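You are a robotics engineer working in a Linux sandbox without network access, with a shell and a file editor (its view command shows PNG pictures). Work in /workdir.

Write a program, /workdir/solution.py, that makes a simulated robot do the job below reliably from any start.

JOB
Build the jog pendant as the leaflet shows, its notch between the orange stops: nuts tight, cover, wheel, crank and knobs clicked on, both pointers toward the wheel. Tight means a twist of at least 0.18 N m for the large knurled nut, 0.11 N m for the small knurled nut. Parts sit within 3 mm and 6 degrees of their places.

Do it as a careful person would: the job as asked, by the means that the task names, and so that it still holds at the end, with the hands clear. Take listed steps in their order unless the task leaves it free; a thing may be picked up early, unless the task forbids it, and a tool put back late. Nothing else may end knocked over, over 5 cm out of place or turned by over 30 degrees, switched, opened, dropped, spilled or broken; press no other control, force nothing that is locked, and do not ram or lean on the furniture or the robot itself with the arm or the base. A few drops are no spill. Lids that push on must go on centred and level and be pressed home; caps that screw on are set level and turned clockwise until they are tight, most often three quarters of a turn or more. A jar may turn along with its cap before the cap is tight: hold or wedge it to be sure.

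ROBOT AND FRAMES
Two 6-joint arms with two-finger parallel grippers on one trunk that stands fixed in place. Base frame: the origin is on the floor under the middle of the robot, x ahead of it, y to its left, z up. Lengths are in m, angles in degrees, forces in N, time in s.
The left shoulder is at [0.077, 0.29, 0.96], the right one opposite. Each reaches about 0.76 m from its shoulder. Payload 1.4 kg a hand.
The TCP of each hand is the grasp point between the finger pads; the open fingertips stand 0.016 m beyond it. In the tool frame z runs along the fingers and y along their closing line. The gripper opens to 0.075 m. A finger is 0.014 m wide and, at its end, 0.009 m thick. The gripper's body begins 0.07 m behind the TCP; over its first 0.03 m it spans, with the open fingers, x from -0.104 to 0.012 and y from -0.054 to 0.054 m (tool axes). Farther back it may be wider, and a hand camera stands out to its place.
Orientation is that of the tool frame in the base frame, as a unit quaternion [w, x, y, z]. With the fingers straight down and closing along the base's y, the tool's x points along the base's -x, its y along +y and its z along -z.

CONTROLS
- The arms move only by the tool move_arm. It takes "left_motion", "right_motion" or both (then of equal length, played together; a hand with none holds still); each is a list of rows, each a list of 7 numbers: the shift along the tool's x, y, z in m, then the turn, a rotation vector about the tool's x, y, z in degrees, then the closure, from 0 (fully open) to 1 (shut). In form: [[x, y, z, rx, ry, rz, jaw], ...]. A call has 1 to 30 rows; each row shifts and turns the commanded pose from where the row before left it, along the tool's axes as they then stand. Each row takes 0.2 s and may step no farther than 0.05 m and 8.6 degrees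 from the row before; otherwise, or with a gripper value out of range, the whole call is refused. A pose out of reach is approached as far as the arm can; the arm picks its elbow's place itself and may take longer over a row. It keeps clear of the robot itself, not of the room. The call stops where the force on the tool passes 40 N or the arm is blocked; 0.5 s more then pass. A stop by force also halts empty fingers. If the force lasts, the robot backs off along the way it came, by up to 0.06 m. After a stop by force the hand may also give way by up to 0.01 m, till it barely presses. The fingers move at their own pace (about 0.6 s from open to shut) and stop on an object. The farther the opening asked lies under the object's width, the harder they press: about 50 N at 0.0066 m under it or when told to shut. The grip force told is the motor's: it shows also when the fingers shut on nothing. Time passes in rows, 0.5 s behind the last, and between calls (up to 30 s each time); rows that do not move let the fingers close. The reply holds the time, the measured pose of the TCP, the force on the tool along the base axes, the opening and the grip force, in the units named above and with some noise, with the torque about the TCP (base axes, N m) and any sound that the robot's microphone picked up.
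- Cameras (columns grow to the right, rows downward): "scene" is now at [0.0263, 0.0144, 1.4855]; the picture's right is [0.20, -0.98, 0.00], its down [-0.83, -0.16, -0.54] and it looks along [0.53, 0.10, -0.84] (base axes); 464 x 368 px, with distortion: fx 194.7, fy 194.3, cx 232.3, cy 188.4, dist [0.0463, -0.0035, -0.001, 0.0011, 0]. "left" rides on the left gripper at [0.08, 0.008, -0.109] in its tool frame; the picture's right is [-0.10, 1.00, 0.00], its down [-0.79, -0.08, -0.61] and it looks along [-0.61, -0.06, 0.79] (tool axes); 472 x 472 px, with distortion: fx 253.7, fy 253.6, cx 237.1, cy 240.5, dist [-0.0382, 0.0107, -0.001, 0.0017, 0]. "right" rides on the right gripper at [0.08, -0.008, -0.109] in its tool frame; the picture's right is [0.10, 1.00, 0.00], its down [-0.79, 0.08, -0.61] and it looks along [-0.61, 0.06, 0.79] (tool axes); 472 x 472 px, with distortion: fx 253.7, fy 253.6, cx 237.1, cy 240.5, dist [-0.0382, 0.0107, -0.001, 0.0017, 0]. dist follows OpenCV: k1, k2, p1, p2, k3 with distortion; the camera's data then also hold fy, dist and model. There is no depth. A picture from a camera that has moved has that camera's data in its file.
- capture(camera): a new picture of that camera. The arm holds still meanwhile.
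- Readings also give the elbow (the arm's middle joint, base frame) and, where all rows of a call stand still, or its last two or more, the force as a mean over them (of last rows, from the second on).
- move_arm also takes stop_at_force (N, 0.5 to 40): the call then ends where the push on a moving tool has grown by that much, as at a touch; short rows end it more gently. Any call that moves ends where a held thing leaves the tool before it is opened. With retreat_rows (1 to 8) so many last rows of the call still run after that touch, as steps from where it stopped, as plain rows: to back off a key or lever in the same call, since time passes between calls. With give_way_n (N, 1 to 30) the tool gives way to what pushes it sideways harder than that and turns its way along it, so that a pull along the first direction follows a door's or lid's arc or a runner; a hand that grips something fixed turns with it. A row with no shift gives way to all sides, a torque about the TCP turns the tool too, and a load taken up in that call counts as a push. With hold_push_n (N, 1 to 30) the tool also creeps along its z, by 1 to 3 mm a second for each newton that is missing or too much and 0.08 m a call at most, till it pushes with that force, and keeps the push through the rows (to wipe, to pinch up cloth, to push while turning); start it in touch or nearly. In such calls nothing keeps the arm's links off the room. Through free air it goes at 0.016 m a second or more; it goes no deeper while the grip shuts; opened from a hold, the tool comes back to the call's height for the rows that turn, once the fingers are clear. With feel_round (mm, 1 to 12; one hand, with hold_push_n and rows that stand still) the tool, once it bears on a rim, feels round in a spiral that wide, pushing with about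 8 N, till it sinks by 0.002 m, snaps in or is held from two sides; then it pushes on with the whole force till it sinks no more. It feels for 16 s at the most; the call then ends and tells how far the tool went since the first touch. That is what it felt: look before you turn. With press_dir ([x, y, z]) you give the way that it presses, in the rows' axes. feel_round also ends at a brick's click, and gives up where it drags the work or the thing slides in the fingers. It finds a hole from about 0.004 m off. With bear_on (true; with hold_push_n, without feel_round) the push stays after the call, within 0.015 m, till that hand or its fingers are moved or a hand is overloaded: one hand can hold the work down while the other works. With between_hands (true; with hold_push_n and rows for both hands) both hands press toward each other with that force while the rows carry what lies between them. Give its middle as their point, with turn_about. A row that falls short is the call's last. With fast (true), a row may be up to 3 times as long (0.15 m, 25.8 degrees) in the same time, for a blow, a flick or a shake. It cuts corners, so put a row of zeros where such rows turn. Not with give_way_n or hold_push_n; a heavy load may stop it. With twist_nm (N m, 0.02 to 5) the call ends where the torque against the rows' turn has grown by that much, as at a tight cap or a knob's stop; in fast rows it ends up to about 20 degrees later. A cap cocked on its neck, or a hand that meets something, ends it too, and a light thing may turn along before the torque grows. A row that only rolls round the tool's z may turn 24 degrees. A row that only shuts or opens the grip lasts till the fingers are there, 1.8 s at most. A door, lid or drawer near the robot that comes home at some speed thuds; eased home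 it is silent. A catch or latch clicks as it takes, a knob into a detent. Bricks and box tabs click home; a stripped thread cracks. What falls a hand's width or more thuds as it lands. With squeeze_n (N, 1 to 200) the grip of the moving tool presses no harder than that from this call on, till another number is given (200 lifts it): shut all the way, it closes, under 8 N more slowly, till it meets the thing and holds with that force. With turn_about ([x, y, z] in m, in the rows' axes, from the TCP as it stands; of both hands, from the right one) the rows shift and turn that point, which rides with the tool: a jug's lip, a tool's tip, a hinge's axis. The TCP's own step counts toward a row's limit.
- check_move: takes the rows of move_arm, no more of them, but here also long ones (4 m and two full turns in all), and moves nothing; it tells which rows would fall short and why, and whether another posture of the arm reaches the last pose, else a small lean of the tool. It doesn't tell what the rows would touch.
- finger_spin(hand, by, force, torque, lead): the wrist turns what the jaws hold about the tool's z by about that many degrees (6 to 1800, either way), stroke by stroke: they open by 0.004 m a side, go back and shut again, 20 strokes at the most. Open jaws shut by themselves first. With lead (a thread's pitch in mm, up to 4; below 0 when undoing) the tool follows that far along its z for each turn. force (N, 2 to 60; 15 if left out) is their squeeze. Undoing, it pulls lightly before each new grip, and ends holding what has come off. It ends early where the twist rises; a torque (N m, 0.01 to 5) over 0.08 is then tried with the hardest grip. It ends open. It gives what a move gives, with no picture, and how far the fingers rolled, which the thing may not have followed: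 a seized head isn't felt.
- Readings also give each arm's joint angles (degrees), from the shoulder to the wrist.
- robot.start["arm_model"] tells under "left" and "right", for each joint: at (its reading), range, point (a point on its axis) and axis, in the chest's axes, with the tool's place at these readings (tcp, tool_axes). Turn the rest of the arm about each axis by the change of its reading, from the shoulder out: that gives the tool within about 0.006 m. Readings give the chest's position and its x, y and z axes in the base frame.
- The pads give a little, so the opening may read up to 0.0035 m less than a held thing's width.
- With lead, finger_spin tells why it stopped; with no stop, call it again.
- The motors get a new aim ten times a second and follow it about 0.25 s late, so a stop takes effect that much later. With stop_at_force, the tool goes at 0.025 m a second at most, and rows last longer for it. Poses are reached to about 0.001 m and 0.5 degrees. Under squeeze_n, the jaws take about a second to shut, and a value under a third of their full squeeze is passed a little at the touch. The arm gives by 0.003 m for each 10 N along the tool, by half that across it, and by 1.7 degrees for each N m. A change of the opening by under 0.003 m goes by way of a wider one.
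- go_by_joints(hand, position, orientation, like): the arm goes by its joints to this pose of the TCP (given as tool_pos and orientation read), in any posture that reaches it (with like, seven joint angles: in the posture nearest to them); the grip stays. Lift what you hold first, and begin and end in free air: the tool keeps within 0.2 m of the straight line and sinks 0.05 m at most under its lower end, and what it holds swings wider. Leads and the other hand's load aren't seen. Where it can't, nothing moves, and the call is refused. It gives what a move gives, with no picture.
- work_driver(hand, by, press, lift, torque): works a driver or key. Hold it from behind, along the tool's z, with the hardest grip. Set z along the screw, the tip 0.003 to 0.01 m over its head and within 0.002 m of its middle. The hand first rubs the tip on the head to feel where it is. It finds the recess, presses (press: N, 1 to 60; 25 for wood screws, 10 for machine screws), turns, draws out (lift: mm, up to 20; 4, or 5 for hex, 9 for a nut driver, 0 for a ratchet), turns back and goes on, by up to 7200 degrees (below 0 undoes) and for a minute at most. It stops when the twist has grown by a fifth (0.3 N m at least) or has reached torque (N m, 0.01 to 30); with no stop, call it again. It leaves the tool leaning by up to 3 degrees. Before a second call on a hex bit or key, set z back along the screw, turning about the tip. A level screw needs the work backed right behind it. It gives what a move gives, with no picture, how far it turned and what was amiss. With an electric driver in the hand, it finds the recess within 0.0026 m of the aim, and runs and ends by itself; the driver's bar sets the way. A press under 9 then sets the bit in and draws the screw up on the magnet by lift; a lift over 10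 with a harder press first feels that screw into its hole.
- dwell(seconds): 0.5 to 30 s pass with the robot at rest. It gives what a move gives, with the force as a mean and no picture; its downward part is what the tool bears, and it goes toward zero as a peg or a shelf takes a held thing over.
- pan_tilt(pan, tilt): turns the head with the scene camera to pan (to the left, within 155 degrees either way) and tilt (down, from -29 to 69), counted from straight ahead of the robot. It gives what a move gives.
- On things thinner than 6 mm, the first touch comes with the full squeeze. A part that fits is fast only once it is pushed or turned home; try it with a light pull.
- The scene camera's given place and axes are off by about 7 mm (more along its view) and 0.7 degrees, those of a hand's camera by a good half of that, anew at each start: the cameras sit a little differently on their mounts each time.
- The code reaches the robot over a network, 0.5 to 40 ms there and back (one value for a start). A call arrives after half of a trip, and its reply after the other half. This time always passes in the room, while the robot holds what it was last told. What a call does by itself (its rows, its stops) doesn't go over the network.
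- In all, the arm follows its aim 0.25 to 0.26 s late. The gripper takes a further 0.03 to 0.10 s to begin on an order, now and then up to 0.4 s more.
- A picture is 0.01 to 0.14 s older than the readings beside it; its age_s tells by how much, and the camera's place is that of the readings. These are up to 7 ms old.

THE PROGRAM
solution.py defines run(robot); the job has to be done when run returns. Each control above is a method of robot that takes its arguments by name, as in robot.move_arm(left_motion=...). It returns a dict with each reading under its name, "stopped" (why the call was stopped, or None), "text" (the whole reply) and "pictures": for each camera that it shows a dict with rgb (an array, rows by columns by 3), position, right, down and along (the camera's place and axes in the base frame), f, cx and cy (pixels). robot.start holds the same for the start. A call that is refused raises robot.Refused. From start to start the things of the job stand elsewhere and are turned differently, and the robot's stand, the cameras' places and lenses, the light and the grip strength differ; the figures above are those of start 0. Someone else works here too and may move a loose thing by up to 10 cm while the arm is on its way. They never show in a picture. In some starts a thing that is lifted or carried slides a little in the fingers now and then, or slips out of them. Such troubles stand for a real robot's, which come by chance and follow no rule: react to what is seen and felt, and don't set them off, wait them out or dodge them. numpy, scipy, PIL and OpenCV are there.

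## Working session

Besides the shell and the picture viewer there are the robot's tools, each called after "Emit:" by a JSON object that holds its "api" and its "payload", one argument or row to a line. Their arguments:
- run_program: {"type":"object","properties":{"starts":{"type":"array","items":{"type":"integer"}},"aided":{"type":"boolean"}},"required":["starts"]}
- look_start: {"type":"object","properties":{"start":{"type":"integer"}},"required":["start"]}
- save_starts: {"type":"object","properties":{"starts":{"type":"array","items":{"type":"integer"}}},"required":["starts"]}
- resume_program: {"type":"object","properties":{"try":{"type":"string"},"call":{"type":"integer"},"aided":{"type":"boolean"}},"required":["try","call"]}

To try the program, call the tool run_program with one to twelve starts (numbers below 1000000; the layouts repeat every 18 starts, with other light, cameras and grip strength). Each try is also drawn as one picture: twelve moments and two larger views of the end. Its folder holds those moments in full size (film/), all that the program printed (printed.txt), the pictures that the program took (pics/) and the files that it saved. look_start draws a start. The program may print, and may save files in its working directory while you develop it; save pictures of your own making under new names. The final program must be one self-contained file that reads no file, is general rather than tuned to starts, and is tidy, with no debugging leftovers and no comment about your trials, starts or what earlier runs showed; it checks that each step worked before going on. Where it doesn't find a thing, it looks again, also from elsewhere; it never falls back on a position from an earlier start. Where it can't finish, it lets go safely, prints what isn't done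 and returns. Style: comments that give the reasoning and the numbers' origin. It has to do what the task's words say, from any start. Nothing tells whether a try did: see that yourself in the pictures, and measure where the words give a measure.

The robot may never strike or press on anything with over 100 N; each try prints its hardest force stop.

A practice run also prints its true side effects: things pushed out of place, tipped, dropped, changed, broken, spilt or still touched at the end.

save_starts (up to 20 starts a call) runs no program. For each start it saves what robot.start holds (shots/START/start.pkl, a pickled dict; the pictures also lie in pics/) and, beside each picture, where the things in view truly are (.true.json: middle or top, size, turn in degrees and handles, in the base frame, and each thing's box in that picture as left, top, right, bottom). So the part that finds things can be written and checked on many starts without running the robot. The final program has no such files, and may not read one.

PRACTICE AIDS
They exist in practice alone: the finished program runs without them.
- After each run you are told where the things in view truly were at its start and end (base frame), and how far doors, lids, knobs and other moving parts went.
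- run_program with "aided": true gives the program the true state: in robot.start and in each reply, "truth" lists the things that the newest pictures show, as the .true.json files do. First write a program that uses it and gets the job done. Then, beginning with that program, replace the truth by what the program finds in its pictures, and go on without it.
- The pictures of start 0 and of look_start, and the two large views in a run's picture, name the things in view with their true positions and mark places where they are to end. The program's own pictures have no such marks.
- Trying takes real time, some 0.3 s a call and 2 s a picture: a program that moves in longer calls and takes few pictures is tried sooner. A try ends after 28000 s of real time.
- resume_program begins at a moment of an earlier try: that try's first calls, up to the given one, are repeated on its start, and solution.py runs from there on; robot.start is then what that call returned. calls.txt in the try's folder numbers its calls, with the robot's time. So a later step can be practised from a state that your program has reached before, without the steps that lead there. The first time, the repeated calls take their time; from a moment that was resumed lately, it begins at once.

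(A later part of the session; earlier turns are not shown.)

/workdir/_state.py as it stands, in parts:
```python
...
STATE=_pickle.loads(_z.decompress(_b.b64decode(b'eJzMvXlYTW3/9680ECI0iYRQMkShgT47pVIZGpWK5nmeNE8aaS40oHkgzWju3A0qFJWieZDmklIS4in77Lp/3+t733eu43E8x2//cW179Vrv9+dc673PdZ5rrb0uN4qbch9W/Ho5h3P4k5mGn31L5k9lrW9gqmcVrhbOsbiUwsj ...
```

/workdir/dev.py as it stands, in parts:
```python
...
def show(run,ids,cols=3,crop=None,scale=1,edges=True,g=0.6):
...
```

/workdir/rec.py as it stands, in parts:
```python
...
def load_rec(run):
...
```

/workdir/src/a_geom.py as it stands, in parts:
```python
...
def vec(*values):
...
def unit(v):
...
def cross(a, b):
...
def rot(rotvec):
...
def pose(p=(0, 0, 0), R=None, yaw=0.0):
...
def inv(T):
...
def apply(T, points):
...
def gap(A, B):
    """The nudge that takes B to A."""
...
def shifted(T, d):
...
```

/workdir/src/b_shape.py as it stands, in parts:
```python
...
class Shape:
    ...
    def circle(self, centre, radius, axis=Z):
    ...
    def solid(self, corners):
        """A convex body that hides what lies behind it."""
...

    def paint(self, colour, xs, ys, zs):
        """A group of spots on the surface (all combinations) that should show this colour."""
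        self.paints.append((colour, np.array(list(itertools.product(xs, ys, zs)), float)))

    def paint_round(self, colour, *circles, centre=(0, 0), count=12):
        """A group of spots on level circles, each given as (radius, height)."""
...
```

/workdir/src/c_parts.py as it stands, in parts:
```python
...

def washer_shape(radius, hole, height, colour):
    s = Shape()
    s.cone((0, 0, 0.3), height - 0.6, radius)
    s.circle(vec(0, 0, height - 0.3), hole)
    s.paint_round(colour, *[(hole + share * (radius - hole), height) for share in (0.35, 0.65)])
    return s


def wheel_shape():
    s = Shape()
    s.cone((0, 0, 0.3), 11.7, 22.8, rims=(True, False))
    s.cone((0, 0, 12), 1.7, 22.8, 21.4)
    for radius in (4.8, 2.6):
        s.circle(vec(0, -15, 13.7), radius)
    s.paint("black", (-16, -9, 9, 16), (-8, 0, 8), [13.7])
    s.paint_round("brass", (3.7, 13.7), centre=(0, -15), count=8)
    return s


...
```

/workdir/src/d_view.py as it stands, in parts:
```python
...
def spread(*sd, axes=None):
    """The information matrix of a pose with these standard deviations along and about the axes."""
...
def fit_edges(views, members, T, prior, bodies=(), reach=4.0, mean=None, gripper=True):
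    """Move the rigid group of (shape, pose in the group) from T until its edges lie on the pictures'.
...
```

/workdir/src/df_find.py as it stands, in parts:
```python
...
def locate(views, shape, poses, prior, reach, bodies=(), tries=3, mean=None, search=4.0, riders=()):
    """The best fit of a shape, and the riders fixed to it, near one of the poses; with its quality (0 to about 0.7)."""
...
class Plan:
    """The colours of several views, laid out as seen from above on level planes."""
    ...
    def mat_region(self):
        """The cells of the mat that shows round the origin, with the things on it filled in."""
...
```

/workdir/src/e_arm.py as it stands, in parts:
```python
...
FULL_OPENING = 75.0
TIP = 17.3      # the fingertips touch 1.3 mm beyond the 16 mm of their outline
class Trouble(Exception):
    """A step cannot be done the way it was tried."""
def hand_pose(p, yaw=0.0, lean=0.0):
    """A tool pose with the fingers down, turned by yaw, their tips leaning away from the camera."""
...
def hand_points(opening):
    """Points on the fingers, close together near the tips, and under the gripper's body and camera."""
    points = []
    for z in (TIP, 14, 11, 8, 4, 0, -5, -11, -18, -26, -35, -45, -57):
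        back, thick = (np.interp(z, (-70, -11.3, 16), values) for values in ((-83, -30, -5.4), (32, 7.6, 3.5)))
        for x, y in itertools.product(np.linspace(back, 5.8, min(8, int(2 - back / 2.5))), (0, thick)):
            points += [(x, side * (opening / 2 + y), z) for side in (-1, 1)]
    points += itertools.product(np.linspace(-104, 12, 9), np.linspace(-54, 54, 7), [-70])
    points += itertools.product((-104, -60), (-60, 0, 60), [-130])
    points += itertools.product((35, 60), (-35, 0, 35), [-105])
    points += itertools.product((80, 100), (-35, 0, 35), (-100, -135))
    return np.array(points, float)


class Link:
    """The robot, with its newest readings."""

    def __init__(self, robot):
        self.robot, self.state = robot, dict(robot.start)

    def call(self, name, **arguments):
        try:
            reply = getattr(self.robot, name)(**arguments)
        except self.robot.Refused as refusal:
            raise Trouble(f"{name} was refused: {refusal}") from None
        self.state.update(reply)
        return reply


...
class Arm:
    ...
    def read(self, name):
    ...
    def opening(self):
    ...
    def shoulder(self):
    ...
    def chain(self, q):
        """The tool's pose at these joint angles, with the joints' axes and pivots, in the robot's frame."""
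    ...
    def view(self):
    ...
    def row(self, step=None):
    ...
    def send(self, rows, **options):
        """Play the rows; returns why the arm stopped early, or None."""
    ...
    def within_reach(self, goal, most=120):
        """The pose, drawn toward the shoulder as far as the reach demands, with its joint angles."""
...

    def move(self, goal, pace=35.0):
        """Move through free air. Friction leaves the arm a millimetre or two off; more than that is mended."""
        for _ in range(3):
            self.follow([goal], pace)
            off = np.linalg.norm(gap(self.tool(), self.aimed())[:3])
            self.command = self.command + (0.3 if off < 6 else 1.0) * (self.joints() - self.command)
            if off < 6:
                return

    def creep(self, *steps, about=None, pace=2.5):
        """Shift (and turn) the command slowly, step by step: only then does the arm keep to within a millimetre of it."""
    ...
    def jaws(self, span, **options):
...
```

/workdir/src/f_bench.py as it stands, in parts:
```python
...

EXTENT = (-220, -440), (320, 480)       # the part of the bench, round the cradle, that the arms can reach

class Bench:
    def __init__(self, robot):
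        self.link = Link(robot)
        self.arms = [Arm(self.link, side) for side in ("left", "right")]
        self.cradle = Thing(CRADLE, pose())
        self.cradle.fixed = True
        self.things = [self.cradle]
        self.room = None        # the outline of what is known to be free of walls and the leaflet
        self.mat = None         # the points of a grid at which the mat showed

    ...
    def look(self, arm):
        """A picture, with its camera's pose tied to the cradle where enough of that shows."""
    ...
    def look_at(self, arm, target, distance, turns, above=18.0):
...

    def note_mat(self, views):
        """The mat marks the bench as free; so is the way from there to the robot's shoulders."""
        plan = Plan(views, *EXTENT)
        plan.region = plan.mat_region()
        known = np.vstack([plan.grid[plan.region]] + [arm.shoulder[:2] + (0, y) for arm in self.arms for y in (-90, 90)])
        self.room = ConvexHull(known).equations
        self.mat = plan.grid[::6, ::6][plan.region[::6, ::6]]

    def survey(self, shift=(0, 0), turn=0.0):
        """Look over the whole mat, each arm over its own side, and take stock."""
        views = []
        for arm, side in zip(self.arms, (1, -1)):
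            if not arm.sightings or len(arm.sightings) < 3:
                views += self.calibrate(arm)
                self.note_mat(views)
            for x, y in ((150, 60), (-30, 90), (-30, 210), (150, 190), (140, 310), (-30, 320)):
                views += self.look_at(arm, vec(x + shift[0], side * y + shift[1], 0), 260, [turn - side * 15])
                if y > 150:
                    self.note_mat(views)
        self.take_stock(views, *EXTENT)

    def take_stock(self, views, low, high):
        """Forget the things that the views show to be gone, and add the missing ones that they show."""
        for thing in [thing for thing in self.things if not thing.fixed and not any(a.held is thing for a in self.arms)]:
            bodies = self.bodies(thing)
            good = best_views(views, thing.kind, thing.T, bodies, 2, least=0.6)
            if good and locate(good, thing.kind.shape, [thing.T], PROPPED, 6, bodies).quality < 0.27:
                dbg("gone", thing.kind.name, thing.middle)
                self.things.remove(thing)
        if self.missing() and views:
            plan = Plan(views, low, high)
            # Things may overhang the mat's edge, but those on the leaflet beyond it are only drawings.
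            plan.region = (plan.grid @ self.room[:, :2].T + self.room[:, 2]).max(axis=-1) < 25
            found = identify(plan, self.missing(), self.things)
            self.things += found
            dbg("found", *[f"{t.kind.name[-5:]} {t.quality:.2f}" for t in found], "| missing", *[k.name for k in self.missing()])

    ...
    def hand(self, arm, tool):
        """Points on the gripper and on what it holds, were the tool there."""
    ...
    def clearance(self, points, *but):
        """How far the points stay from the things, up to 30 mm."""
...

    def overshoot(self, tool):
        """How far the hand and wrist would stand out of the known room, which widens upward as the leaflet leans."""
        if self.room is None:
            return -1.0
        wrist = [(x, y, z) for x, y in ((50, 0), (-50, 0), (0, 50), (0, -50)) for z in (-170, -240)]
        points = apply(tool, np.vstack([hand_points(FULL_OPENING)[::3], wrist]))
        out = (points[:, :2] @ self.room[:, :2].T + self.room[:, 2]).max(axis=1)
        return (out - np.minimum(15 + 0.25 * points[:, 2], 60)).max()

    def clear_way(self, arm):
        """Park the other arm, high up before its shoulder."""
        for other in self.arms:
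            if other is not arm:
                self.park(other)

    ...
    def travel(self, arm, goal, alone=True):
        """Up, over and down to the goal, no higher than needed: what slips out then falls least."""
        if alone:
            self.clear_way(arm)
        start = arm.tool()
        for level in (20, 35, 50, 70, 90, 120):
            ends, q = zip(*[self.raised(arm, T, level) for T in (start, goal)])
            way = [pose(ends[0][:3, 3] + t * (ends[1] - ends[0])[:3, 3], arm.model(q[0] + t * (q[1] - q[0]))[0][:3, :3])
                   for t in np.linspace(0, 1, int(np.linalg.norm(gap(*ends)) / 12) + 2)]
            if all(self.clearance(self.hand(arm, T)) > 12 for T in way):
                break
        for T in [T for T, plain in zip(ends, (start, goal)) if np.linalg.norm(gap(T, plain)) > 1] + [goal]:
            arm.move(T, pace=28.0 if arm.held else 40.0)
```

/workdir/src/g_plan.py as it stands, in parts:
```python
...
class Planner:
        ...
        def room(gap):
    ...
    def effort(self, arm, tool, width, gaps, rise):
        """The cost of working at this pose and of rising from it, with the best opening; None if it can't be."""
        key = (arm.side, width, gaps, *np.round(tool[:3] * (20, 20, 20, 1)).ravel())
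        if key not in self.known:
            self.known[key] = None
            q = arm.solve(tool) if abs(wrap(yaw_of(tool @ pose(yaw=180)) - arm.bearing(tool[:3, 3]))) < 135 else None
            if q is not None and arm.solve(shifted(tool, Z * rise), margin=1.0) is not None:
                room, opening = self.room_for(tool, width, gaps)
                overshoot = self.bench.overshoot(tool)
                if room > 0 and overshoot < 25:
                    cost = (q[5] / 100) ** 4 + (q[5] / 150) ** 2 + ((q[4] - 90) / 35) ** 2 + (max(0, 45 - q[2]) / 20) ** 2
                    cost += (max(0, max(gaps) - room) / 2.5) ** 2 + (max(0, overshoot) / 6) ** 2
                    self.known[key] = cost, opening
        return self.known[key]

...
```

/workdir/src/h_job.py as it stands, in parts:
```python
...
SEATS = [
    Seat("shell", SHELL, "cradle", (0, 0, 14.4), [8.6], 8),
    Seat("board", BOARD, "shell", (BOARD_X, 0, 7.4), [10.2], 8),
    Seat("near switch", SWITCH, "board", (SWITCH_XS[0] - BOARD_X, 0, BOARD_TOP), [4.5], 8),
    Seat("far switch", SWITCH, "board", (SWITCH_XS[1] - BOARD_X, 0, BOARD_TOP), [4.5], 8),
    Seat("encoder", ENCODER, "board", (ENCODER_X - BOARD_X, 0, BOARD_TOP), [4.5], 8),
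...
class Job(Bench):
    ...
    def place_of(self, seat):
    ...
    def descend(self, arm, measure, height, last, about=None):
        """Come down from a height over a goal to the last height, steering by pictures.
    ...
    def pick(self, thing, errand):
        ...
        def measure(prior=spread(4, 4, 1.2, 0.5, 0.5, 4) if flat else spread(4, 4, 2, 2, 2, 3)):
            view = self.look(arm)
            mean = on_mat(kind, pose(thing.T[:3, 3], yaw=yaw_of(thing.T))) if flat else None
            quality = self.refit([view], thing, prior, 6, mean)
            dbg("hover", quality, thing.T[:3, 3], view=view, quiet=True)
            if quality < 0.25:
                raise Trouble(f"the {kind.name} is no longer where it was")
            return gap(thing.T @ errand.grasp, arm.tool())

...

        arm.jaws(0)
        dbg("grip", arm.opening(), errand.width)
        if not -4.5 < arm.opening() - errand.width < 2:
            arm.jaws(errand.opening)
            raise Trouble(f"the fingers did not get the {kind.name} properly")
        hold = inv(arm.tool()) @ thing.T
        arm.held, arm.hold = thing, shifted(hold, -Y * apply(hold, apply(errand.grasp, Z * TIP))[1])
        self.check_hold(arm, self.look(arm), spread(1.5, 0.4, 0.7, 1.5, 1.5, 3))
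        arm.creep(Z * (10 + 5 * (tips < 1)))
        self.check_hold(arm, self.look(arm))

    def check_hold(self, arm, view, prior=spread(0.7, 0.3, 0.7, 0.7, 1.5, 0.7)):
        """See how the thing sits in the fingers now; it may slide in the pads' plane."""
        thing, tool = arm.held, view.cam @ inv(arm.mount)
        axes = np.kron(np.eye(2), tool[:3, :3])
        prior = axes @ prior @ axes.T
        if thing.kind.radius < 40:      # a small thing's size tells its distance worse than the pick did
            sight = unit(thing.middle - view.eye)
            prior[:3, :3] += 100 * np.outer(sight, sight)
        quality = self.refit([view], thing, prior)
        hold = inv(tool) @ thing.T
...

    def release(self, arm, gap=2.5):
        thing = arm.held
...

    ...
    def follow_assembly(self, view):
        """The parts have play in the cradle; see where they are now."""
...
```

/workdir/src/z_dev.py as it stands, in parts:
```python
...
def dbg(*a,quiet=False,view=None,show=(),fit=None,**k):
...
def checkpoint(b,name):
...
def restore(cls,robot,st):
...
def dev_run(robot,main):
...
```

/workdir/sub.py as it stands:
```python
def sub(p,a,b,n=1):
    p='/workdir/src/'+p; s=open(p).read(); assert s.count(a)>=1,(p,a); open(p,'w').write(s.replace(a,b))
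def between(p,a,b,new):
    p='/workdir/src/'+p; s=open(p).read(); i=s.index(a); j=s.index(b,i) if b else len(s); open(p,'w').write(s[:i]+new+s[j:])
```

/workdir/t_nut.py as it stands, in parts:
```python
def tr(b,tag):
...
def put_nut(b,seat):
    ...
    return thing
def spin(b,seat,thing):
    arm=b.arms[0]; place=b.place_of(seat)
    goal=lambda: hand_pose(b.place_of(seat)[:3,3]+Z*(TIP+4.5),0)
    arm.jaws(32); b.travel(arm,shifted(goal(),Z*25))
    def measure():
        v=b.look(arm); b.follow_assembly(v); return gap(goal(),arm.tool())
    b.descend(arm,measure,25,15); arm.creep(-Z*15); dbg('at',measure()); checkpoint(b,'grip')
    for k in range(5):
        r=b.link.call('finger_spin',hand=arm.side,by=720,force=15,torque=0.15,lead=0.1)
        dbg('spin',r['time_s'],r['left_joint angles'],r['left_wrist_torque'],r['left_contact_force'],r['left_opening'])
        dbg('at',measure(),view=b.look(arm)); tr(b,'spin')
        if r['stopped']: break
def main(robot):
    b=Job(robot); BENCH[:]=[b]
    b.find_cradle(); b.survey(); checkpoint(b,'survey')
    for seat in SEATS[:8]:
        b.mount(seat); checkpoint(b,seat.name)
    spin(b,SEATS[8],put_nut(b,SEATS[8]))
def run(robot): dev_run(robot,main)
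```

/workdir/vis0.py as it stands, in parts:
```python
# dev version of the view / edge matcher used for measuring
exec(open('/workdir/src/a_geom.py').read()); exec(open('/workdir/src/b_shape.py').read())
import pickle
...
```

View /workdir/v/a.png

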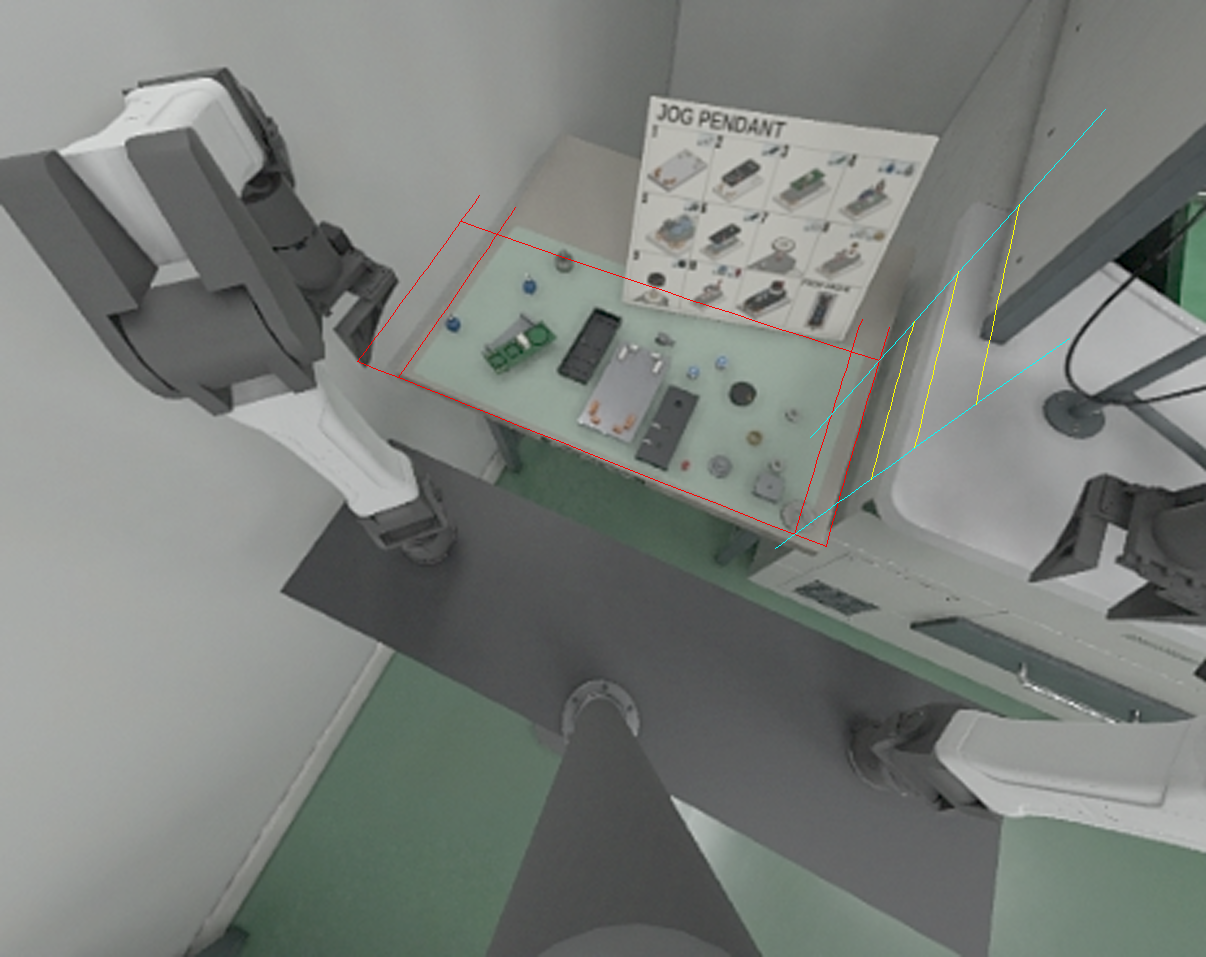

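```bash
cd /workdir
python3 - <<'E'
from sub import *
between('f_bench.py','    def note_mat(','    def survey(','''    def note_mat(self, views):
        """Where the mat shows, the bench is free of walls and the leaflet; so is the floor between it and the robot."""
        plan = Plan(views, *EXTENT)
        region, (x, y) = plan.mat_region(), np.moveaxis(plan.grid, -1, 0)
        self.mat = plan.grid[::6, ::6][region[::6, ::6]]
        free = np.maximum.accumulate(region[::-1])[::-1]
        free |= (x < x[region].min()) & (y < self.arms[0].shoulder[1] + 90)
        self.room = cv2.distanceTransform(np.uint8(~free), cv2.DIST_L2, 5) * Plan.CELL

    def outside(self, points):
        """How far the points lie outside the free room, seen from above."""
        cells = np.clip((points[..., :2] - EXTENT[0]) / Plan.CELL, 0, np.array(self.room.shape) - 1).astype(int)
        return self.room[cells[..., 0], cells[..., 1]]

''')
sub('f_bench.py','''            plan.region = (plan.grid @ self.room[:, :2].T + self.room[:, 2]).max(axis=-1) < 25
''','''            plan.region = (self.outside(plan.grid) < 25) & (plan.grid[..., 0] > self.mat[:, 0].min() - 35)
''')
sub('f_bench.py',"self.room = None        # the outline of what is known to be free of walls and the leaflet","self.room = None        # a map of the distance from what is known to be free of walls and the leaflet")
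sub('f_bench.py',"EXTENT = (-220, -440), (320, 480) ","EXTENT = (-220, -500), (350, 500) ")
between('f_bench.py','    def overshoot(','    def clear_way(','''    def overshoot(self, tool):
        """How far the hand and wrist would stand out of the room they are allowed."""
        if self.room is None:
            return -1.0
        points = apply(tool, BULK)
        # The leaflet leans back and the wall is 85 mm from the mat; but the tray of the machine to the right,
        # which is 140 mm higher than the bench, begins within 30 mm.
        allowed = np.minimum(15 + 0.25 * points[:, 2], 60)
        right = points[:, 1] < self.mat[:, 1].min()
        allowed[right] = np.where(points[right, 2] < 165, 20, np.where(points[right, 0] < 50, 200, 20))
        return (self.outside(points) - allowed).max()

''')
sub('f_bench.py','''        for level in (20, 35, 50, 70, 90, 120):''','''        limit = max(0, self.overshoot(start), self.overshoot(goal)) + 5
        for level in (20, 35, 50, 70, 90, 120, 175):''')
sub('f_bench.py','''all(self.clearance(self.hand(arm, T)) > 12 for T in way)''','''all(self.clearance(self.hand(arm, T)) > 12 and self.overshoot(T) < limit for T in way)''')
sub('e_arm.py','''    points += itertools.product((-104, -60), (-60, 0, 60), [-130])''','''    points += itertools.product((-104, -60), (-65, 0, 65), (-100, -130))''')
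sub('e_arm.py','''class Link:''','''BULK = np.vstack([hand_points(FULL_OPENING)[::3], hand_points(FULL_OPENING)[-30:],
                  [(x - 45, y, z) for x, y in ((60, 0), (-60, 0), (0, 60), (0, -60)) for z in (-170, -240)]])   # with the wrist


class Link:''')
sub('g_plan.py',"overshoot < 25:","overshoot < 10:")
sub('g_plan.py',"(max(0, overshoot) / 6) ** 2","(max(0, overshoot + 5) / 5) ** 2")
sub('h_job.py','''        if quality < 0.25:
            raise Trouble(f"the {thing.kind.name} is no longer seen in the fingers")
        arm.hold = hold''','''        if quality > 0.25:
            arm.hold = hold''')
s=open('t_nut.py').read()
s=s[:s.index('def main')]+'''def main(robot):
    b=restore(Job,robot,STATE)
    v=[]
    for y in (-200,0,200): v+=b.look_at(b.arms[int(y<0)],vec(50,y,0),300,[0]) if 0 else []
    b.room=None
    spin(b,SEATS[8],put_nut(b,SEATS[8]))
def run(robot): dev_run(robot,main)
'''
open('t_nut.py','w').write(s)
E
python3 resume.py 019_start13 ring t_nut.py
```

```text
019_start13 call 459
```

Emit:
{"api": "resume_program", "payload": {
  "try": "019_start13",
  "call": 459,
  "aided": true
}}

```text
start 13: the program ran to its end; ended at 1047 s after 112 calls; force stops 0; side effects: jog shell is still touched; picture: runs/020_start13/film.png
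truly, at the start (base frame, m): back shell middle [0.404, 0.132, 0.749], turned -88.0 degrees; circuit board middle [0.346, 0.212, 0.763], turned -96.0 degrees; round encoder middle [0.454, 0.346, 0.763], turned 45.0 degrees; rotary switch middle [0.327, 0.306, 0.76], turned -71.0 degrees; rotary switch middle [0.525, 0.102, 0.76], turned -176.0 degrees; cable gland middle [0.467, 0.221, 0.747], turned 0.0 degrees; scale ring middle [0.537, -0.252, 0.743], turned 91.0 degrees; front cover middle [0.405, -0.097, 0.746], turned -86.0 degrees; large knurled nut middle [0.41, -0.164, 0.744], turned -94.0 degrees; hand wheel middle [0.472, -0.173, 0.747], turned -79.0 degrees; crank handle middle [0.39, -0.206, 0.753], turned 53.0 degrees; small knurled nut middle [0.38, -0.279, 0.744], turned -67.0 degrees; small knurled nut middle [0.439, -0.249, 0.744], turned -55.0 degrees; selector knob middle [0.542, 0.018, 0.748], turned -114.0 degrees; selector knob middle [0.567, -0.079, 0.748], turned -68.0 degrees; ring peg middle [0.335, -0.175, 0.748], turned -90.0 degrees
truly, at the end (base frame, m): back shell middle [0.4, 0.03, 0.763], turned -90.0 degrees; circuit board middle [0.407, 0.03, 0.77], turned -89.0 degrees; round encoder middle [0.447, 0.031, 0.786], turned 2.0 degrees; rotary switch middle [0.391, 0.028, 0.784], turned -89.0 degrees; rotary switch middle [0.357, 0.025, 0.785], turned -178.0 degrees; cable gland middle [0.311, 0.025, 0.776], turned -88.0 degrees; scale ring middle [0.447, 0.031, 0.79], turned 38.0 degrees; front cover middle [0.401, 0.028, 0.783], turned -85.0 degrees; large knurled nut middle [0.41, -0.164, 0.744], turned -94.0 degrees; hand wheel middle [0.472, -0.173, 0.747], turned -79.0 degrees; crank handle middle [0.39, -0.206, 0.753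], turned 53.0 degrees; small knurled nut middle [0.38, -0.279, 0.744], turned -67.0 degrees; small knurled nut middle [0.358, 0.024, 0.799], turned -168.0 degrees; selector knob middle [0.542, 0.018, 0.748], turned -114.0 degrees; selector knob middle [0.567, -0.079, 0.748], turned -68.0 degrees; assembly cradle middle [0.4, 0.03, 0.752], turned -90.0 degrees
real 427 cpu 18
```

```bash
cd /workdir && W=260 ./lg 020_start13 495 600 "hold\|offset\|hover\|descend" | head -70
```

```text
530 664s low [-0.8 -1.6 -19.1 0.7 -0.4 -0.0] 10.90
530 664s truth 0 small knurled nut [359.0 32.0 806.0] -24.00 3 {}
532 666s low [-0.9 -1.5 -19.8 1.0 -0.8 0.1] 13.90
532 666s truth 1 small knurled nut [359.0 32.0 806.0] -24.00 4 {}
534 668s low [-0.8 -1.5 -19.5 1.1 -0.8 0.1] 13.30
534 668s truth 2 small knurled nut [359.0 32.0 806.0] -24.00 4 {}
536 670s low [-0.8 -1.4 -19.7 1.6 -1.7 0.0] 14.50
536 670s truth 3 small knurled nut [359.0 32.0 806.0] -25.00 4 {}
540 678s truth released small knurled nut [360.0 34.0 802.0] -30.00 42 {}
540 678s nut 0.36 [-1.0 0.3 20.0 -3.1 5.8 30.5] #37
556 702s at [0.2 1.2 -3.2 -0.1 1.1 0.3]
557 769s >> finger_spin fingers rolled: 142.0 strokes: 4
557 769s spin 768.60 [50.3, 33.6, 0.0, 103.0, 41.4, 91.5, -117.3] [-0.01, 0.01, -0.01] [-0.4, -0.4, 0.5] 0.07
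559 769s at [0.8 6.5 2.8 -1.8 -2.5 169.3] #45
559 769s truth spin small knurled nut [358.0 25.0 799.0] -169.00 4 {}
560 838s >> finger_spin fingers rolled: 3.0 strokes: 3
560 838s spin 837.80 [50.8, 36.2, 0.0, 101.5, 41.7, 92.0, -117.3] [0.07, -0.01, 0.06] [0.0, 0.3, 0.4] 0.07
562 838s at [1.3 9.1 13.7 -1.3 -4.7 169.8] #47
562 838s truth spin small knurled nut [358.0 24.0 799.0] -168.00 4 {}
563 907s >> finger_spin fingers rolled: 3.0 strokes: 3
563 907s spin 906.70 [51.3, 36.9, 0.0, 101.8, 41.3, 92.5, -117.3] [0.08, 0.04, 0.05] [-0.6, 0.6, 0.6] 0.07
565 907s at [4.2 8.8 19.0 -1.4 -5.8 170.3] #49
565 907s truth spin small knurled nut [358.0 24.0 799.0] -168.00 4 {}
566 978s >> finger_spin fingers rolled: 3.0 strokes: 3
566 978s spin 977.60 [51.6, 37.2, 0.0, 101.7, 40.7, 92.9, -117.3] [0.08, 0.04, 0.05] [-0.5, -0.1, 1.1] 0.07
568 978s at [3.3 11.4 20.1 -2.2 -5.7 170.6] #51
568 978s truth spin small knurled nut [358.0 25.0 799.0] -168.00 4 {}
569 1046s >> finger_spin fingers rolled: 3.0 strokes: 3
569 1046s spin 1046.30 [52.0, 37.2, 0.0, 101.7, 41.7, 93.1, -117.3] [0.04, 0.03, 0.01] [0.5, 0.2, 0.6] 0.07
571 1046s at [7.4 9.7 20.1 -1.7 -7.1 171.0] #53
571 1046s truth spin small knurled nut [358.0 24.0 799.0] -168.00 4 {}
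```

```bash
cd /workdir && W=200 ./lg 020_start13 505 530 "offset\|hover" | head -24; python3 - <<'E'
from dev import *
R=load_rec('020_start13'); print(R['log'][557-459][2]['text'][-300:])
show('020_start13',[24,27,30,33,37,45],cols=3,crop=(140,110,340,310),scale=2.4)
E
```

```text
505 644s hold 0.29 [-4.6 0.1 -0.2 0.1 -1.4 -0.0] open 21.20 #20
505 644s descend 22 [-0.6 -2.2 1.8 0.4 0.2 -0.4]
507 646s hold 0.26 [4.7 -0.2 0.3 -0.2 1.5 0.0] open 21.20 #21
507 646s descend 22 [4.8 3.5 1.2 1.0 -1.4 -0.3]
509 648s hold 0.26 [-4.4 -0.1 -0.5 0.4 -0.8 -0.0] open 21.20 #22
509 648s descend 22 [-1.3 -3.2 -1.8 0.2 0.2 0.0]
511 650s hold 0.27 [0.3 0.2 -0.7 0.1 -0.8 -0.0] open 21.20 #23
511 650s descend 22 [-0.2 -1.8 -0.3 -0.2 0.7 0.0]
512 650s hold 0.28 [0.4 0 -0.7 0 -0.5 -0.0] open 21.20 #24
512 650s descend 22 [0.1 -1.9 0.1 -0.3 1.2 0.1]
514 652s hold 0.28 [-0.1 0 -0.1 0 -0.7 -0.0] open 21.20 #25
514 652s descend 17 [-1.6 -0.7 -5.0 -1.4 0.7 0.0]
516 654s hold 0.28 [-0.1 0 0 0 -0.5 -0.0] open 21.20 #26
516 654s descend 12 [-1.6 -1.1 -9.4 -1.4 0.9 0.0]
518 655s hold 0.28 [0 0 0 0 -0.2 -0.0] open 21.20 #27
518 655s descend 12 [-1.5 -1.4 -8.4 -1.0 1.0 0.1]
520 657s hold 0.26 [0 0 0.0 0 -0.2 0.0] open 21.20 #28
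520 657s descend 12 [-1.4 -1.4 -8.2 -0.8 1.2 0.2]
522 658s hold 0.28 [0 0 0 0 -0.2 0.0] open 21.20 #29
522 658s descend 12 [-1.2 -1.6 -7.5 -0.5 1.2 0.1]
524 660s hold 0.27 [0 0 0 0 -0.1 -0.0] open 21.20 #30
524 660s descend 12 [-1.1 -1.7 -6.9 -0.4 1.2 0.1]
526 661s hold 0.28 [0 0 0 0 0.0 0.0] open 21.20 #31
526 661s descend 12 [-1.1 -1.7 -7.3 0.1 0.6 0.0]
 0.0283
right_gripper_force: 0.0
right_joint angles: [-13.0, -10.4, 0.0, 121.7, 71.0, 89.6, -9.9]
right_elbow: [0.0328, -0.293, 1.22]
chest position: [-0.0005, 0.0012, 0.9599]
chest axes: [[1.0, 0.0, 0.0], [0.0, 1.0, 0.0], [0.0, 0.0, 1.0]]
head pan, tilt: [5.8, 61.0]
fingers rolled: 142.0
strokes: 4
```

View /workdir/v/a.png

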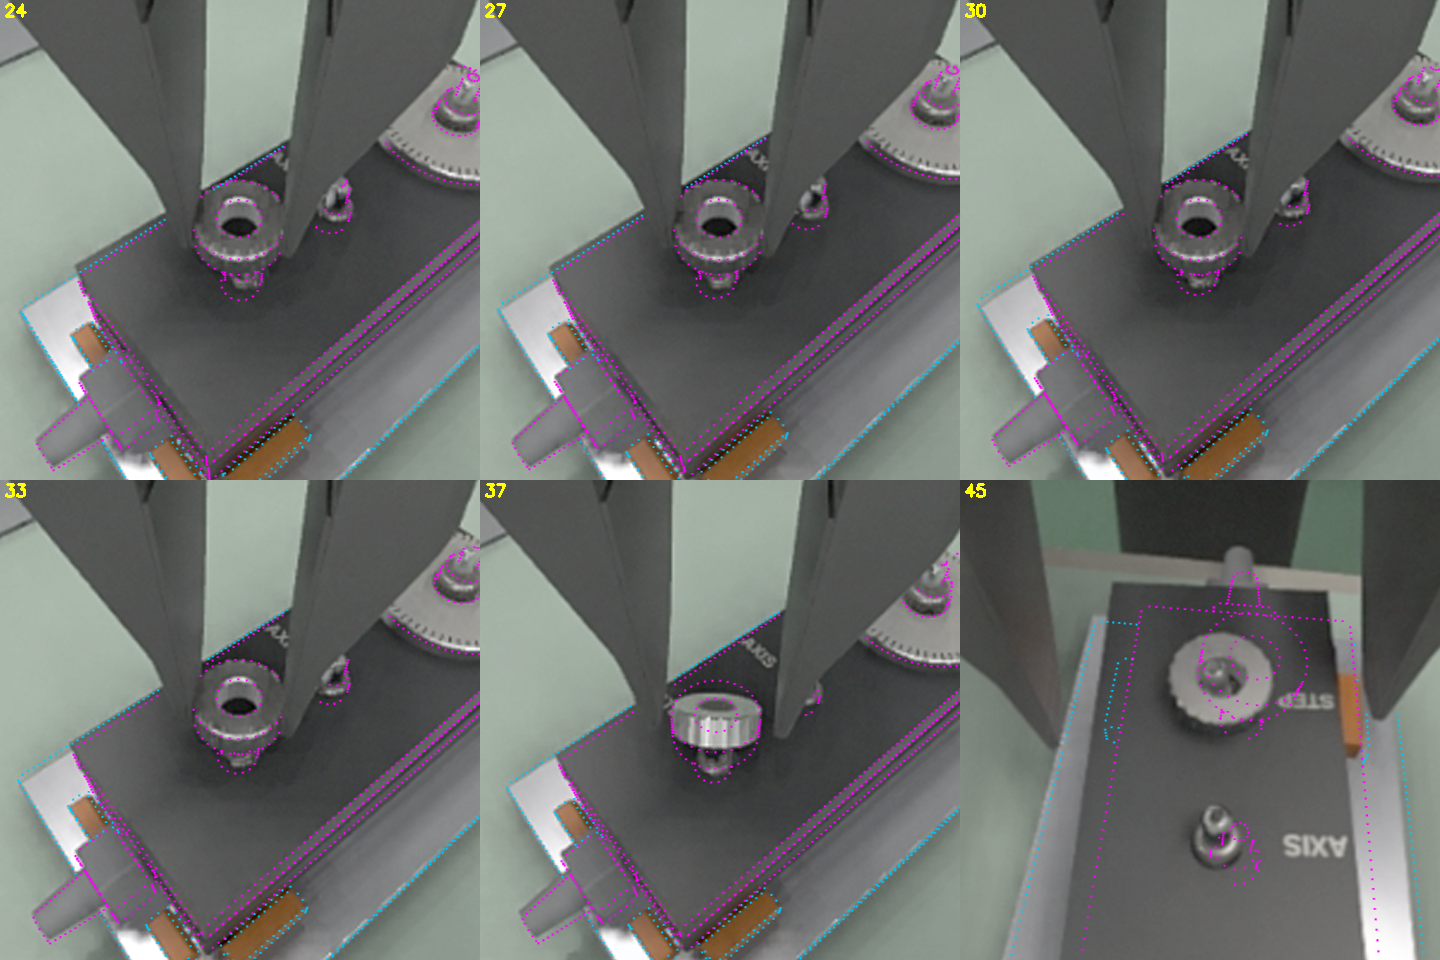

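```bash
cd /workdir
python3 - <<'E'
from sub import *
between('c_parts.py','def washer_shape(','def wheel_shape(','''def washer_shape(radius, hole, height, colour):
    s = Shape()
    s.tube((0, 0, 0.3), height - 0.6, hole, radius)
    s.paint_round(colour, *[(hole + share * (radius - hole), height) for share in (0.35, 0.65)])
    return s


''')
sub('b_shape.py','''    def paint(self, colour''','''    def tube(self, start, length, inner, outer):
        start = vec(*start)
        self.rounds.append((start, length, outer, outer, Z))
        for z, radius in itertools.product((0, length), (inner, outer)):
            self.circle(start + Z * z, radius)
        for angle in range(0, 360, 60):     # a little is left out, so that no edge hides itself
            self.solid([start + rot(Z * (angle + a)) @ (r, 0, z) for z in (0, length)
                        for a, r in [(-1, 1.17 * inner), (61, 1.17 * inner)] + [(a, outer) for a in (-1, 20, 40, 61)]])

    def paint(self, colour''')
between('h_job.py','    def check_hold(','    def release(','''    def check_hold(self, arm, view, fresh=False):
        """See how the thing sits in the fingers now; it may slide in the pads' plane."""
        thing, tool = arm.held, view.cam @ inv(arm.mount)
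        prior = spread(*((1.5, 0.4, 0.7, 1.5, 1.5, 3) if fresh else (1.5, 0.3, 1.5, 0.7, 4, 0.7)), axes=tool)
        bodies, members = self.bodies(thing), [(thing.kind.shape, pose())]
        if thing.kind.radius < 40:      # a small thing's size tells its distance worse than the pick did
            sight = unit(thing.middle - view.eye)
            prior[:3, :3] += 100 * np.outer(sight, sight)
        fit = locate([view], thing.kind.shape, [thing.T], prior, 4, bodies)
        # The first sight is against the plain mat. Later ones are against clutter, and must be clearly better.
        stay = 0.0 if fresh or thing.kind.radius > 40 else fit_edges([view], members, thing.T, 1e4 * prior, bodies, 3).support
        dbg("hold", fit.support, stay, gap(inv(tool) @ fit.T, arm.hold), "open", arm.opening(), view=view)
        if fit.support > max(0.36, stay + 0.08):
            thing.T, arm.hold = fit.T, inv(tool) @ fit.T

''')
sub('h_job.py','''        self.check_hold(arm, self.look(arm), spread(1.5, 0.4, 0.7, 1.5, 1.5, 3))
        arm.creep(Z * (10 + 5 * (tips < 1)))
        self.check_hold(arm, self.look(arm))''','''        self.check_hold(arm, self.look(arm), fresh=True)
        arm.creep(Z * (10 + 5 * (tips < 1)))
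        self.check_hold(arm, self.look(arm), fresh=True)''')
sub('e_arm.py','''    def move(self, goal, pace=35.0):''','''    def trace(self, poses, **options):
        """One row to each of the true poses; returns why the arm stopped early, or None."""
        joints = [self.command] + [self.within_reach(T, 12)[1] for T in poses]
        path, self.command = [self.chain(q)[0] for q in joints], joints[-1]
        return self.send([self.row(inv(u) @ v) for u, v in zip(path, path[1:])], **options)

    def move(self, goal, pace=35.0):''')
s=open('t_nut.py').read()
s=s[:s.index('def spin')]+'''def spin(b,seat,thing):
    arm=b.arms[0]; place=b.place_of(seat)
    goal=lambda yaw,dz=0: hand_pose(b.place_of(seat)[:3,3]+Z*(TIP+4.5+dz),yaw)
    arm.jaws(32); b.travel(arm,shifted(goal(0),Z*25))
    def measure(yaw=0):
        v=b.look(arm); b.follow_assembly(v); return gap(goal(yaw),arm.tool())
    b.descend(arm,measure,25,15); arm.creep(-Z*15); dbg('at',measure()); checkpoint(b,'grip')
    arm.trace([goal(y) for y in (8,16,24,32,40)])
    for k in range(22):
        dbg('at',measure(40),arm.read('contact_force'))
        arm.jaws(0,squeeze_n=15); o=arm.opening()
        arm.trace([goal(40,-3),goal(40,-6)])
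        st=arm.trace([goal(y,-6) for y in range(32,-41,-8)])
        F,T=vec(*arm.read('contact_force')),vec(*arm.read('wrist_torque'))
        dbg('stroke',k,b.link.state['time_s'],st,o,arm.opening(),'F',F,'Tz',T[2],'t7',T[2]-cross(arm.chain(arm.joints())[0][:3,0]*-.0446,F)[2],measure(-40)); tr(b,k)
        arm.trace([goal(-40,-3),goal(-40,0)])
        arm.jaws(30,squeeze_n=200)
        arm.trace([goal(y) for y in range(-32,41,8)])
def main(robot):
    b=restore(Job,robot,STATE)
    b.room=None
    spin(b,SEATS[8],put_nut(b,SEATS[8]))
def run(robot): dev_run(robot,main)
'''
open('t_nut.py','w').write(s)
E
python3 resume.py 019_start13 ring t_nut.py
```

```text
019_start13 call 459
```

Emit:
{"api": "resume_program", "payload": {
  "try": "019_start13",
  "call": 459,
  "aided": true
}}

```text
start 13: the program ran to its end; ended at 860 s after 202 calls; force stops 0; side effects: jog cover is still touched; picture: runs/021_start13/film.png
truly, at the start (base frame, m): back shell middle [0.404, 0.132, 0.749], turned -88.0 degrees; circuit board middle [0.346, 0.212, 0.763], turned -96.0 degrees; round encoder middle [0.454, 0.346, 0.763], turned 45.0 degrees; rotary switch middle [0.327, 0.306, 0.76], turned -71.0 degrees; rotary switch middle [0.525, 0.102, 0.76], turned -176.0 degrees; cable gland middle [0.467, 0.221, 0.747], turned 0.0 degrees; scale ring middle [0.537, -0.252, 0.743], turned 91.0 degrees; front cover middle [0.405, -0.097, 0.746], turned -86.0 degrees; large knurled nut middle [0.41, -0.164, 0.744], turned -94.0 degrees; hand wheel middle [0.472, -0.173, 0.747], turned -79.0 degrees; crank handle middle [0.39, -0.206, 0.753], turned 53.0 degrees; small knurled nut middle [0.38, -0.279, 0.744], turned -67.0 degrees; small knurled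 nut middle [0.439, -0.249, 0.744], turned -55.0 degrees; selector knob middle [0.542, 0.018, 0.748], turned -114.0 degrees; selector knob middle [0.567, -0.079, 0.748], turned -68.0 degrees; ring peg middle [0.335, -0.175, 0.748], turned -90.0 degrees
truly, at the end (base frame, m): back shell middle [0.4, 0.03, 0.763], turned -90.0 degrees; circuit board middle [0.406, 0.029, 0.77], turned -91.0 degrees; round encoder middle [0.447, 0.029, 0.786], turned -2.0 degrees; rotary switch middle [0.391, 0.029, 0.783], turned -91.0 degrees; cable gland middle [0.312, 0.03, 0.773], turned -90.0 degrees; scale ring middle [0.447, 0.028, 0.79], turned 25.0 degrees; front cover middle [0.401, 0.029, 0.783], turned -92.0 degrees; large knurled nut middle [0.41, -0.164, 0.744], turned -94.0 degrees; hand wheel middle [0.472, -0.173, 0.747], turned -79.0 degrees; crank handle middle [0.39, -0.206, 0.753], turned 53.0 degrees; small knurled nut middle [0.38, -0.279, 0.744], turned -67.0 degrees; small knurled nut middle [0.358, 0.03, 0.796], turned -24.0 degrees; selector knob middle [0.542, 0.018, 0.748], turned -114.0 degrees; selector knob middle [0.567, -0.079, 0.748], turned -68.0 degrees; assembly cradle middle [0.4, 0.03, 0.752], turned -90.0 degrees; ring peg middle [0.335, -0.175, 0.748], turned -90.0 degrees
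<run_path>.Trouble: move_arm was refused: row 1 steps farther than a row can; nothing moved
real 454 cpu 24
```

```bash
cd /workdir && W=170 ./lg "021_start13" 484 900 "offset\|hover\|descend\| at " | sed 's/small knurled nut//; s/ open .*#/ #/' | cut -d' ' -f1,3- | head -90
```

```text
484 hold 0.60 0.00 [0 0 0 -0.3 0.5 -0.0] #10
491 hold 0.61 0.61 [0.3 -0.1 -0.5 0 -2.2 -0.0] #11
493 hold 0.60 0.59 [0.2 -0.1 -0.6 -0.1 -2.3 -0.0] #12
495 hold 0.62 0.61 [0.3 -0.1 -0.5 0 -2.2 -0.0] #13
496 hold 0.62 0.61 [0.3 -0.1 -0.5 0 -2.3 -0.0] #14
498 hold 0.65 0.66 [0 -0.1 0 -0.1 0.7 0.0] #15
500 hold 0.66 0.66 [0.1 -0.1 0 -0.1 1.4 0.0] #16
502 hold 0.64 0.63 [0.1 -0.1 0.1 0 1.9 0.0] #17
504 hold 0.65 0.65 [0 -0.1 0 -0.1 1.1 0.0] #18
504 low [-0.2 -1.0 -13.1 0.8 0 -0.2] 1.90
504 truth 0  [357.0 31.0 800.0] -24.00 4 {}
506 hold 0.65 0.64 [0.1 -0.1 0 -0.1 1.4 0.0] #19
506 low [-0.3 -1.0 -12.8 0.5 0 -0.1] 2.90
506 truth 1  [357.0 31.0 800.0] -24.00 4 {}
508 hold 0.64 0.64 [0 -0.1 0 -0.1 0.6 0.0] #20
508 low [-0.3 -1.4 -11.4 0.7 0.3 -0.3] 4.60
508 truth 2  [357.0 32.0 799.0] -24.00 4 {}
510 hold 0.63 0.63 [0 -0.1 0 -0.1 0.8 0.0] #21
510 low [-0.3 -1.5 -11.2 0.7 0.4 -0.4] 5.00
510 truth 3  [357.0 32.0 799.0] -24.00 3 {}
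514 truth released  [357.0 31.0 799.0] -24.00 3 {}
514 nut 0.47 [-1.2 0.4 13.1 1.8 0.7 29.6] #22
532 stroke 0 688.00 None 22.40 22.20 F [0.8 -0.7 4.0] Tz 0.06 t7 0.06 [-2.6 2.6 -1.2 1.6 0.5 -0.9]
532 truth 0  [357.0 29.0 799.0] -104.00 3 {}
540 stroke 1 698.40 None 22.00 22.00 F [-0.4 1.3 4.1] Tz 0.06 t7 0.02 [-0.1 2.3 3.9 0.5 0.6 -1.2]
540 truth 1  [356.0 29.0 798.0] 178.00 3 {}
548 stroke 2 709.90 None 22.70 21.80 F [-3.2 3.0 4.0] Tz 0.06 t7 0.04 [2.1 -2.3 -0.1 1.3 0 -0.6]
548 truth 2  [356.0 30.0 798.0] 104.00 3 {}
556 stroke 3 720.40 None 22.70 21.80 F [0.2 0.2 2.0] Tz 0.07 t7 0.06 [1.8 -0.6 1.3 -1.4 -0.3 -0.9]
556 truth 3  [358.0 29.0 798.0] 33.00 4 {}
564 stroke 4 730.90 None 22.70 21.80 F [-3.6 3.1 2.3] Tz 0.04 t7 0.03 [2.6 -0.9 -0.7 -1.4 -0.2 -0.6]
564 truth 4  [358.0 29.0 798.0] -39.00 4 {}
572 stroke 5 741.60 None 22.80 22.00 F [-5.6 4.7 2.2] Tz 0.05 t7 0.04 [1.9 -0.3 -4.2 -0.5 0.3 -0.3]
572 truth 5  [358.0 28.0 798.0] -112.00 4 {}
580 stroke 6 752.10 None 22.40 22.00 F [-5.4 4.9 5.3] Tz 0.10 t7 0.07 [0.2 0.6 -3.8 0.7 0.1 -0.7]
580 truth 6  [357.0 28.0 798.0] 177.00 4 {}
588 stroke 7 763.80 None 21.90 22.00 F [-6.4 5.1 3.3] Tz 0.12 t7 0.11 [1.5 2.4 2.7 -0.6 0.3 -0.8]
588 truth 7  [356.0 28.0 797.0] 104.00 4 {}
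596 stroke 8 773.40 None 22.40 21.90 F [2.9 -2.5 2.1] Tz 0.07 t7 0.08 [2.5 2.0 1.5 -1.6 0 -0.9]
596 truth 8  [356.0 27.0 797.0] 32.00 4 {}
604 stroke 9 783.90 None 23.00 22.10 F [2.3 -2.5 2.0] Tz 0.06 t7 0.09 [2.9 1.0 0.3 -0.8 0.1 -0.7]
604 truth 9  [356.0 28.0 797.0] -40.00 4 {}
612 stroke 10 794.40 None 22.70 22.20 F [-1.6 1.5 2.6] Tz 0.07 t7 0.06 [2.6 1.2 2.6 -1.1 0.2 -1.2]
612 truth 10  [356.0 29.0 797.0] -111.00 4 {}
620 stroke 11 806.10 None 22.70 21.80 F [1.5 -0.2 2.8] Tz 0.05 t7 0.02 [4.1 0.3 -0.8 -1.7 0.8 -0.6]
620 truth 11  [356.0 29.0 797.0] 177.00 4 {}
628 stroke 12 816.40 None 22.50 21.80 F [4.2 -3.7 2.0] Tz 0.07 t7 0.09 [3.3 -0.7 1.5 -1.3 0.3 -0.8]
628 truth 12  [356.0 30.0 796.0] 104.00 4 {}
636 stroke 13 827.60 None 22.20 21.70 F [-1.7 2.0 2.5] Tz 0.09 t7 0.07 [4.7 -1.2 -1.6 -1.9 -0.3 -0.7]
636 truth 13  [357.0 28.0 796.0] 30.00 4 {}
644 stroke 14 838.70 None 22.80 22.70 F [0.2 0 3.5] Tz 0.21 t7 0.20 [2.4 2.6 1.5 -1.6 -0.1 -1.7]
644 truth 14  [356.0 27.0 796.0] -23.00 4 {}
652 stroke 15 849.90 None 22.80 22.40 F [-0.9 1.4 2.5] Tz 0.16 t7 0.13 [4.8 -1.3 3.4 -1.3 -1.2 -1.6]
652 truth 15  [356.0 29.0 796.0] -24.00 3 {}
659 >> move_arm stopped in row 7 (left hand): the held thing left the tool; the commanded pose is now the measured one
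660 stroke 16 859.60 stopped in row 7 (left hand): the held thing left the tool; the commanded pose is now the measured one 22.50 0.00 F [-3.0 2.0 0.5] Tz -0.05 t7 -
660 truth 16  [358.0 30.0 796.0] -24.00 3 {}
```

```bash
cd /workdir
python3 - <<'E'
from dev import *
R=load_rec('019_start13'); print([ (k,v) for k,v in R['log'][451][2].items() if not k.startswith(('left','right','text','truth','chest'))])
R=load_rec('019_start5'); l=R['log'][94]; print(np.round(np.array(l[1]['left_motion'])[:,:3]*1000,0).tolist(), l[2]['left_tool_pos'],R['log'][92][2]['left_tool_pos'],l[2]['left_opening'])
E
./lg 019_start13 440 459 "offset\|hold"
```

```text
[('stopped', None), ('time_s', 592.3), ('head pan, tilt', [5.8, 61.0]), ('heard', 'snap'), ('pictures', {})]
[[0.0, 0.0, -4.0], [1.0, 0.0, -10.0], [1.0, 0.0, -14.0], [1.0, 0.0, -8.0], [0.0, 0.0, -4.0], [0.0, 0.0, -1.0]] [0.3875, 0.2469, 0.8085] [0.39, 0.2467, 0.7665] 0.0
440 582s descend 37 [1.6 1.4 0 -0.3 -0.4 0.1]
442 584s descend 32 [0.2 -0.1 -2.3 -0.4 0 0.1]
444 585s descend 28 [-0.8 0 -0.2 -0.1 0.3 0.1]
445 585s descend 28 [-0.9 0 -0.1 0 0.4 0.1]
447 586s descend 23 [-0.7 0.2 0.2 0.2 0.3 0.1]
449 588s descend 18 [0.3 0.2 -0.4 1.1 -0.1 0.1]
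451 592s >> move_arm heard: snap
452 592s standing ring [0.4 -0.4 -2.2 1.3 0.5 -0.1] 2.90
454 594s shoved ring [0.1 -0.4 -0.5 -0.4 -1.2 -0.3] 5.80
459 600s seated ring 0.65 [0 0.4 0.2 0.4 1.2 0.3] [48.1 0.8 45.0] #192
459 600s snapped ring 0.69 [0.2 0.4 0 0 0.0 0.0]
```

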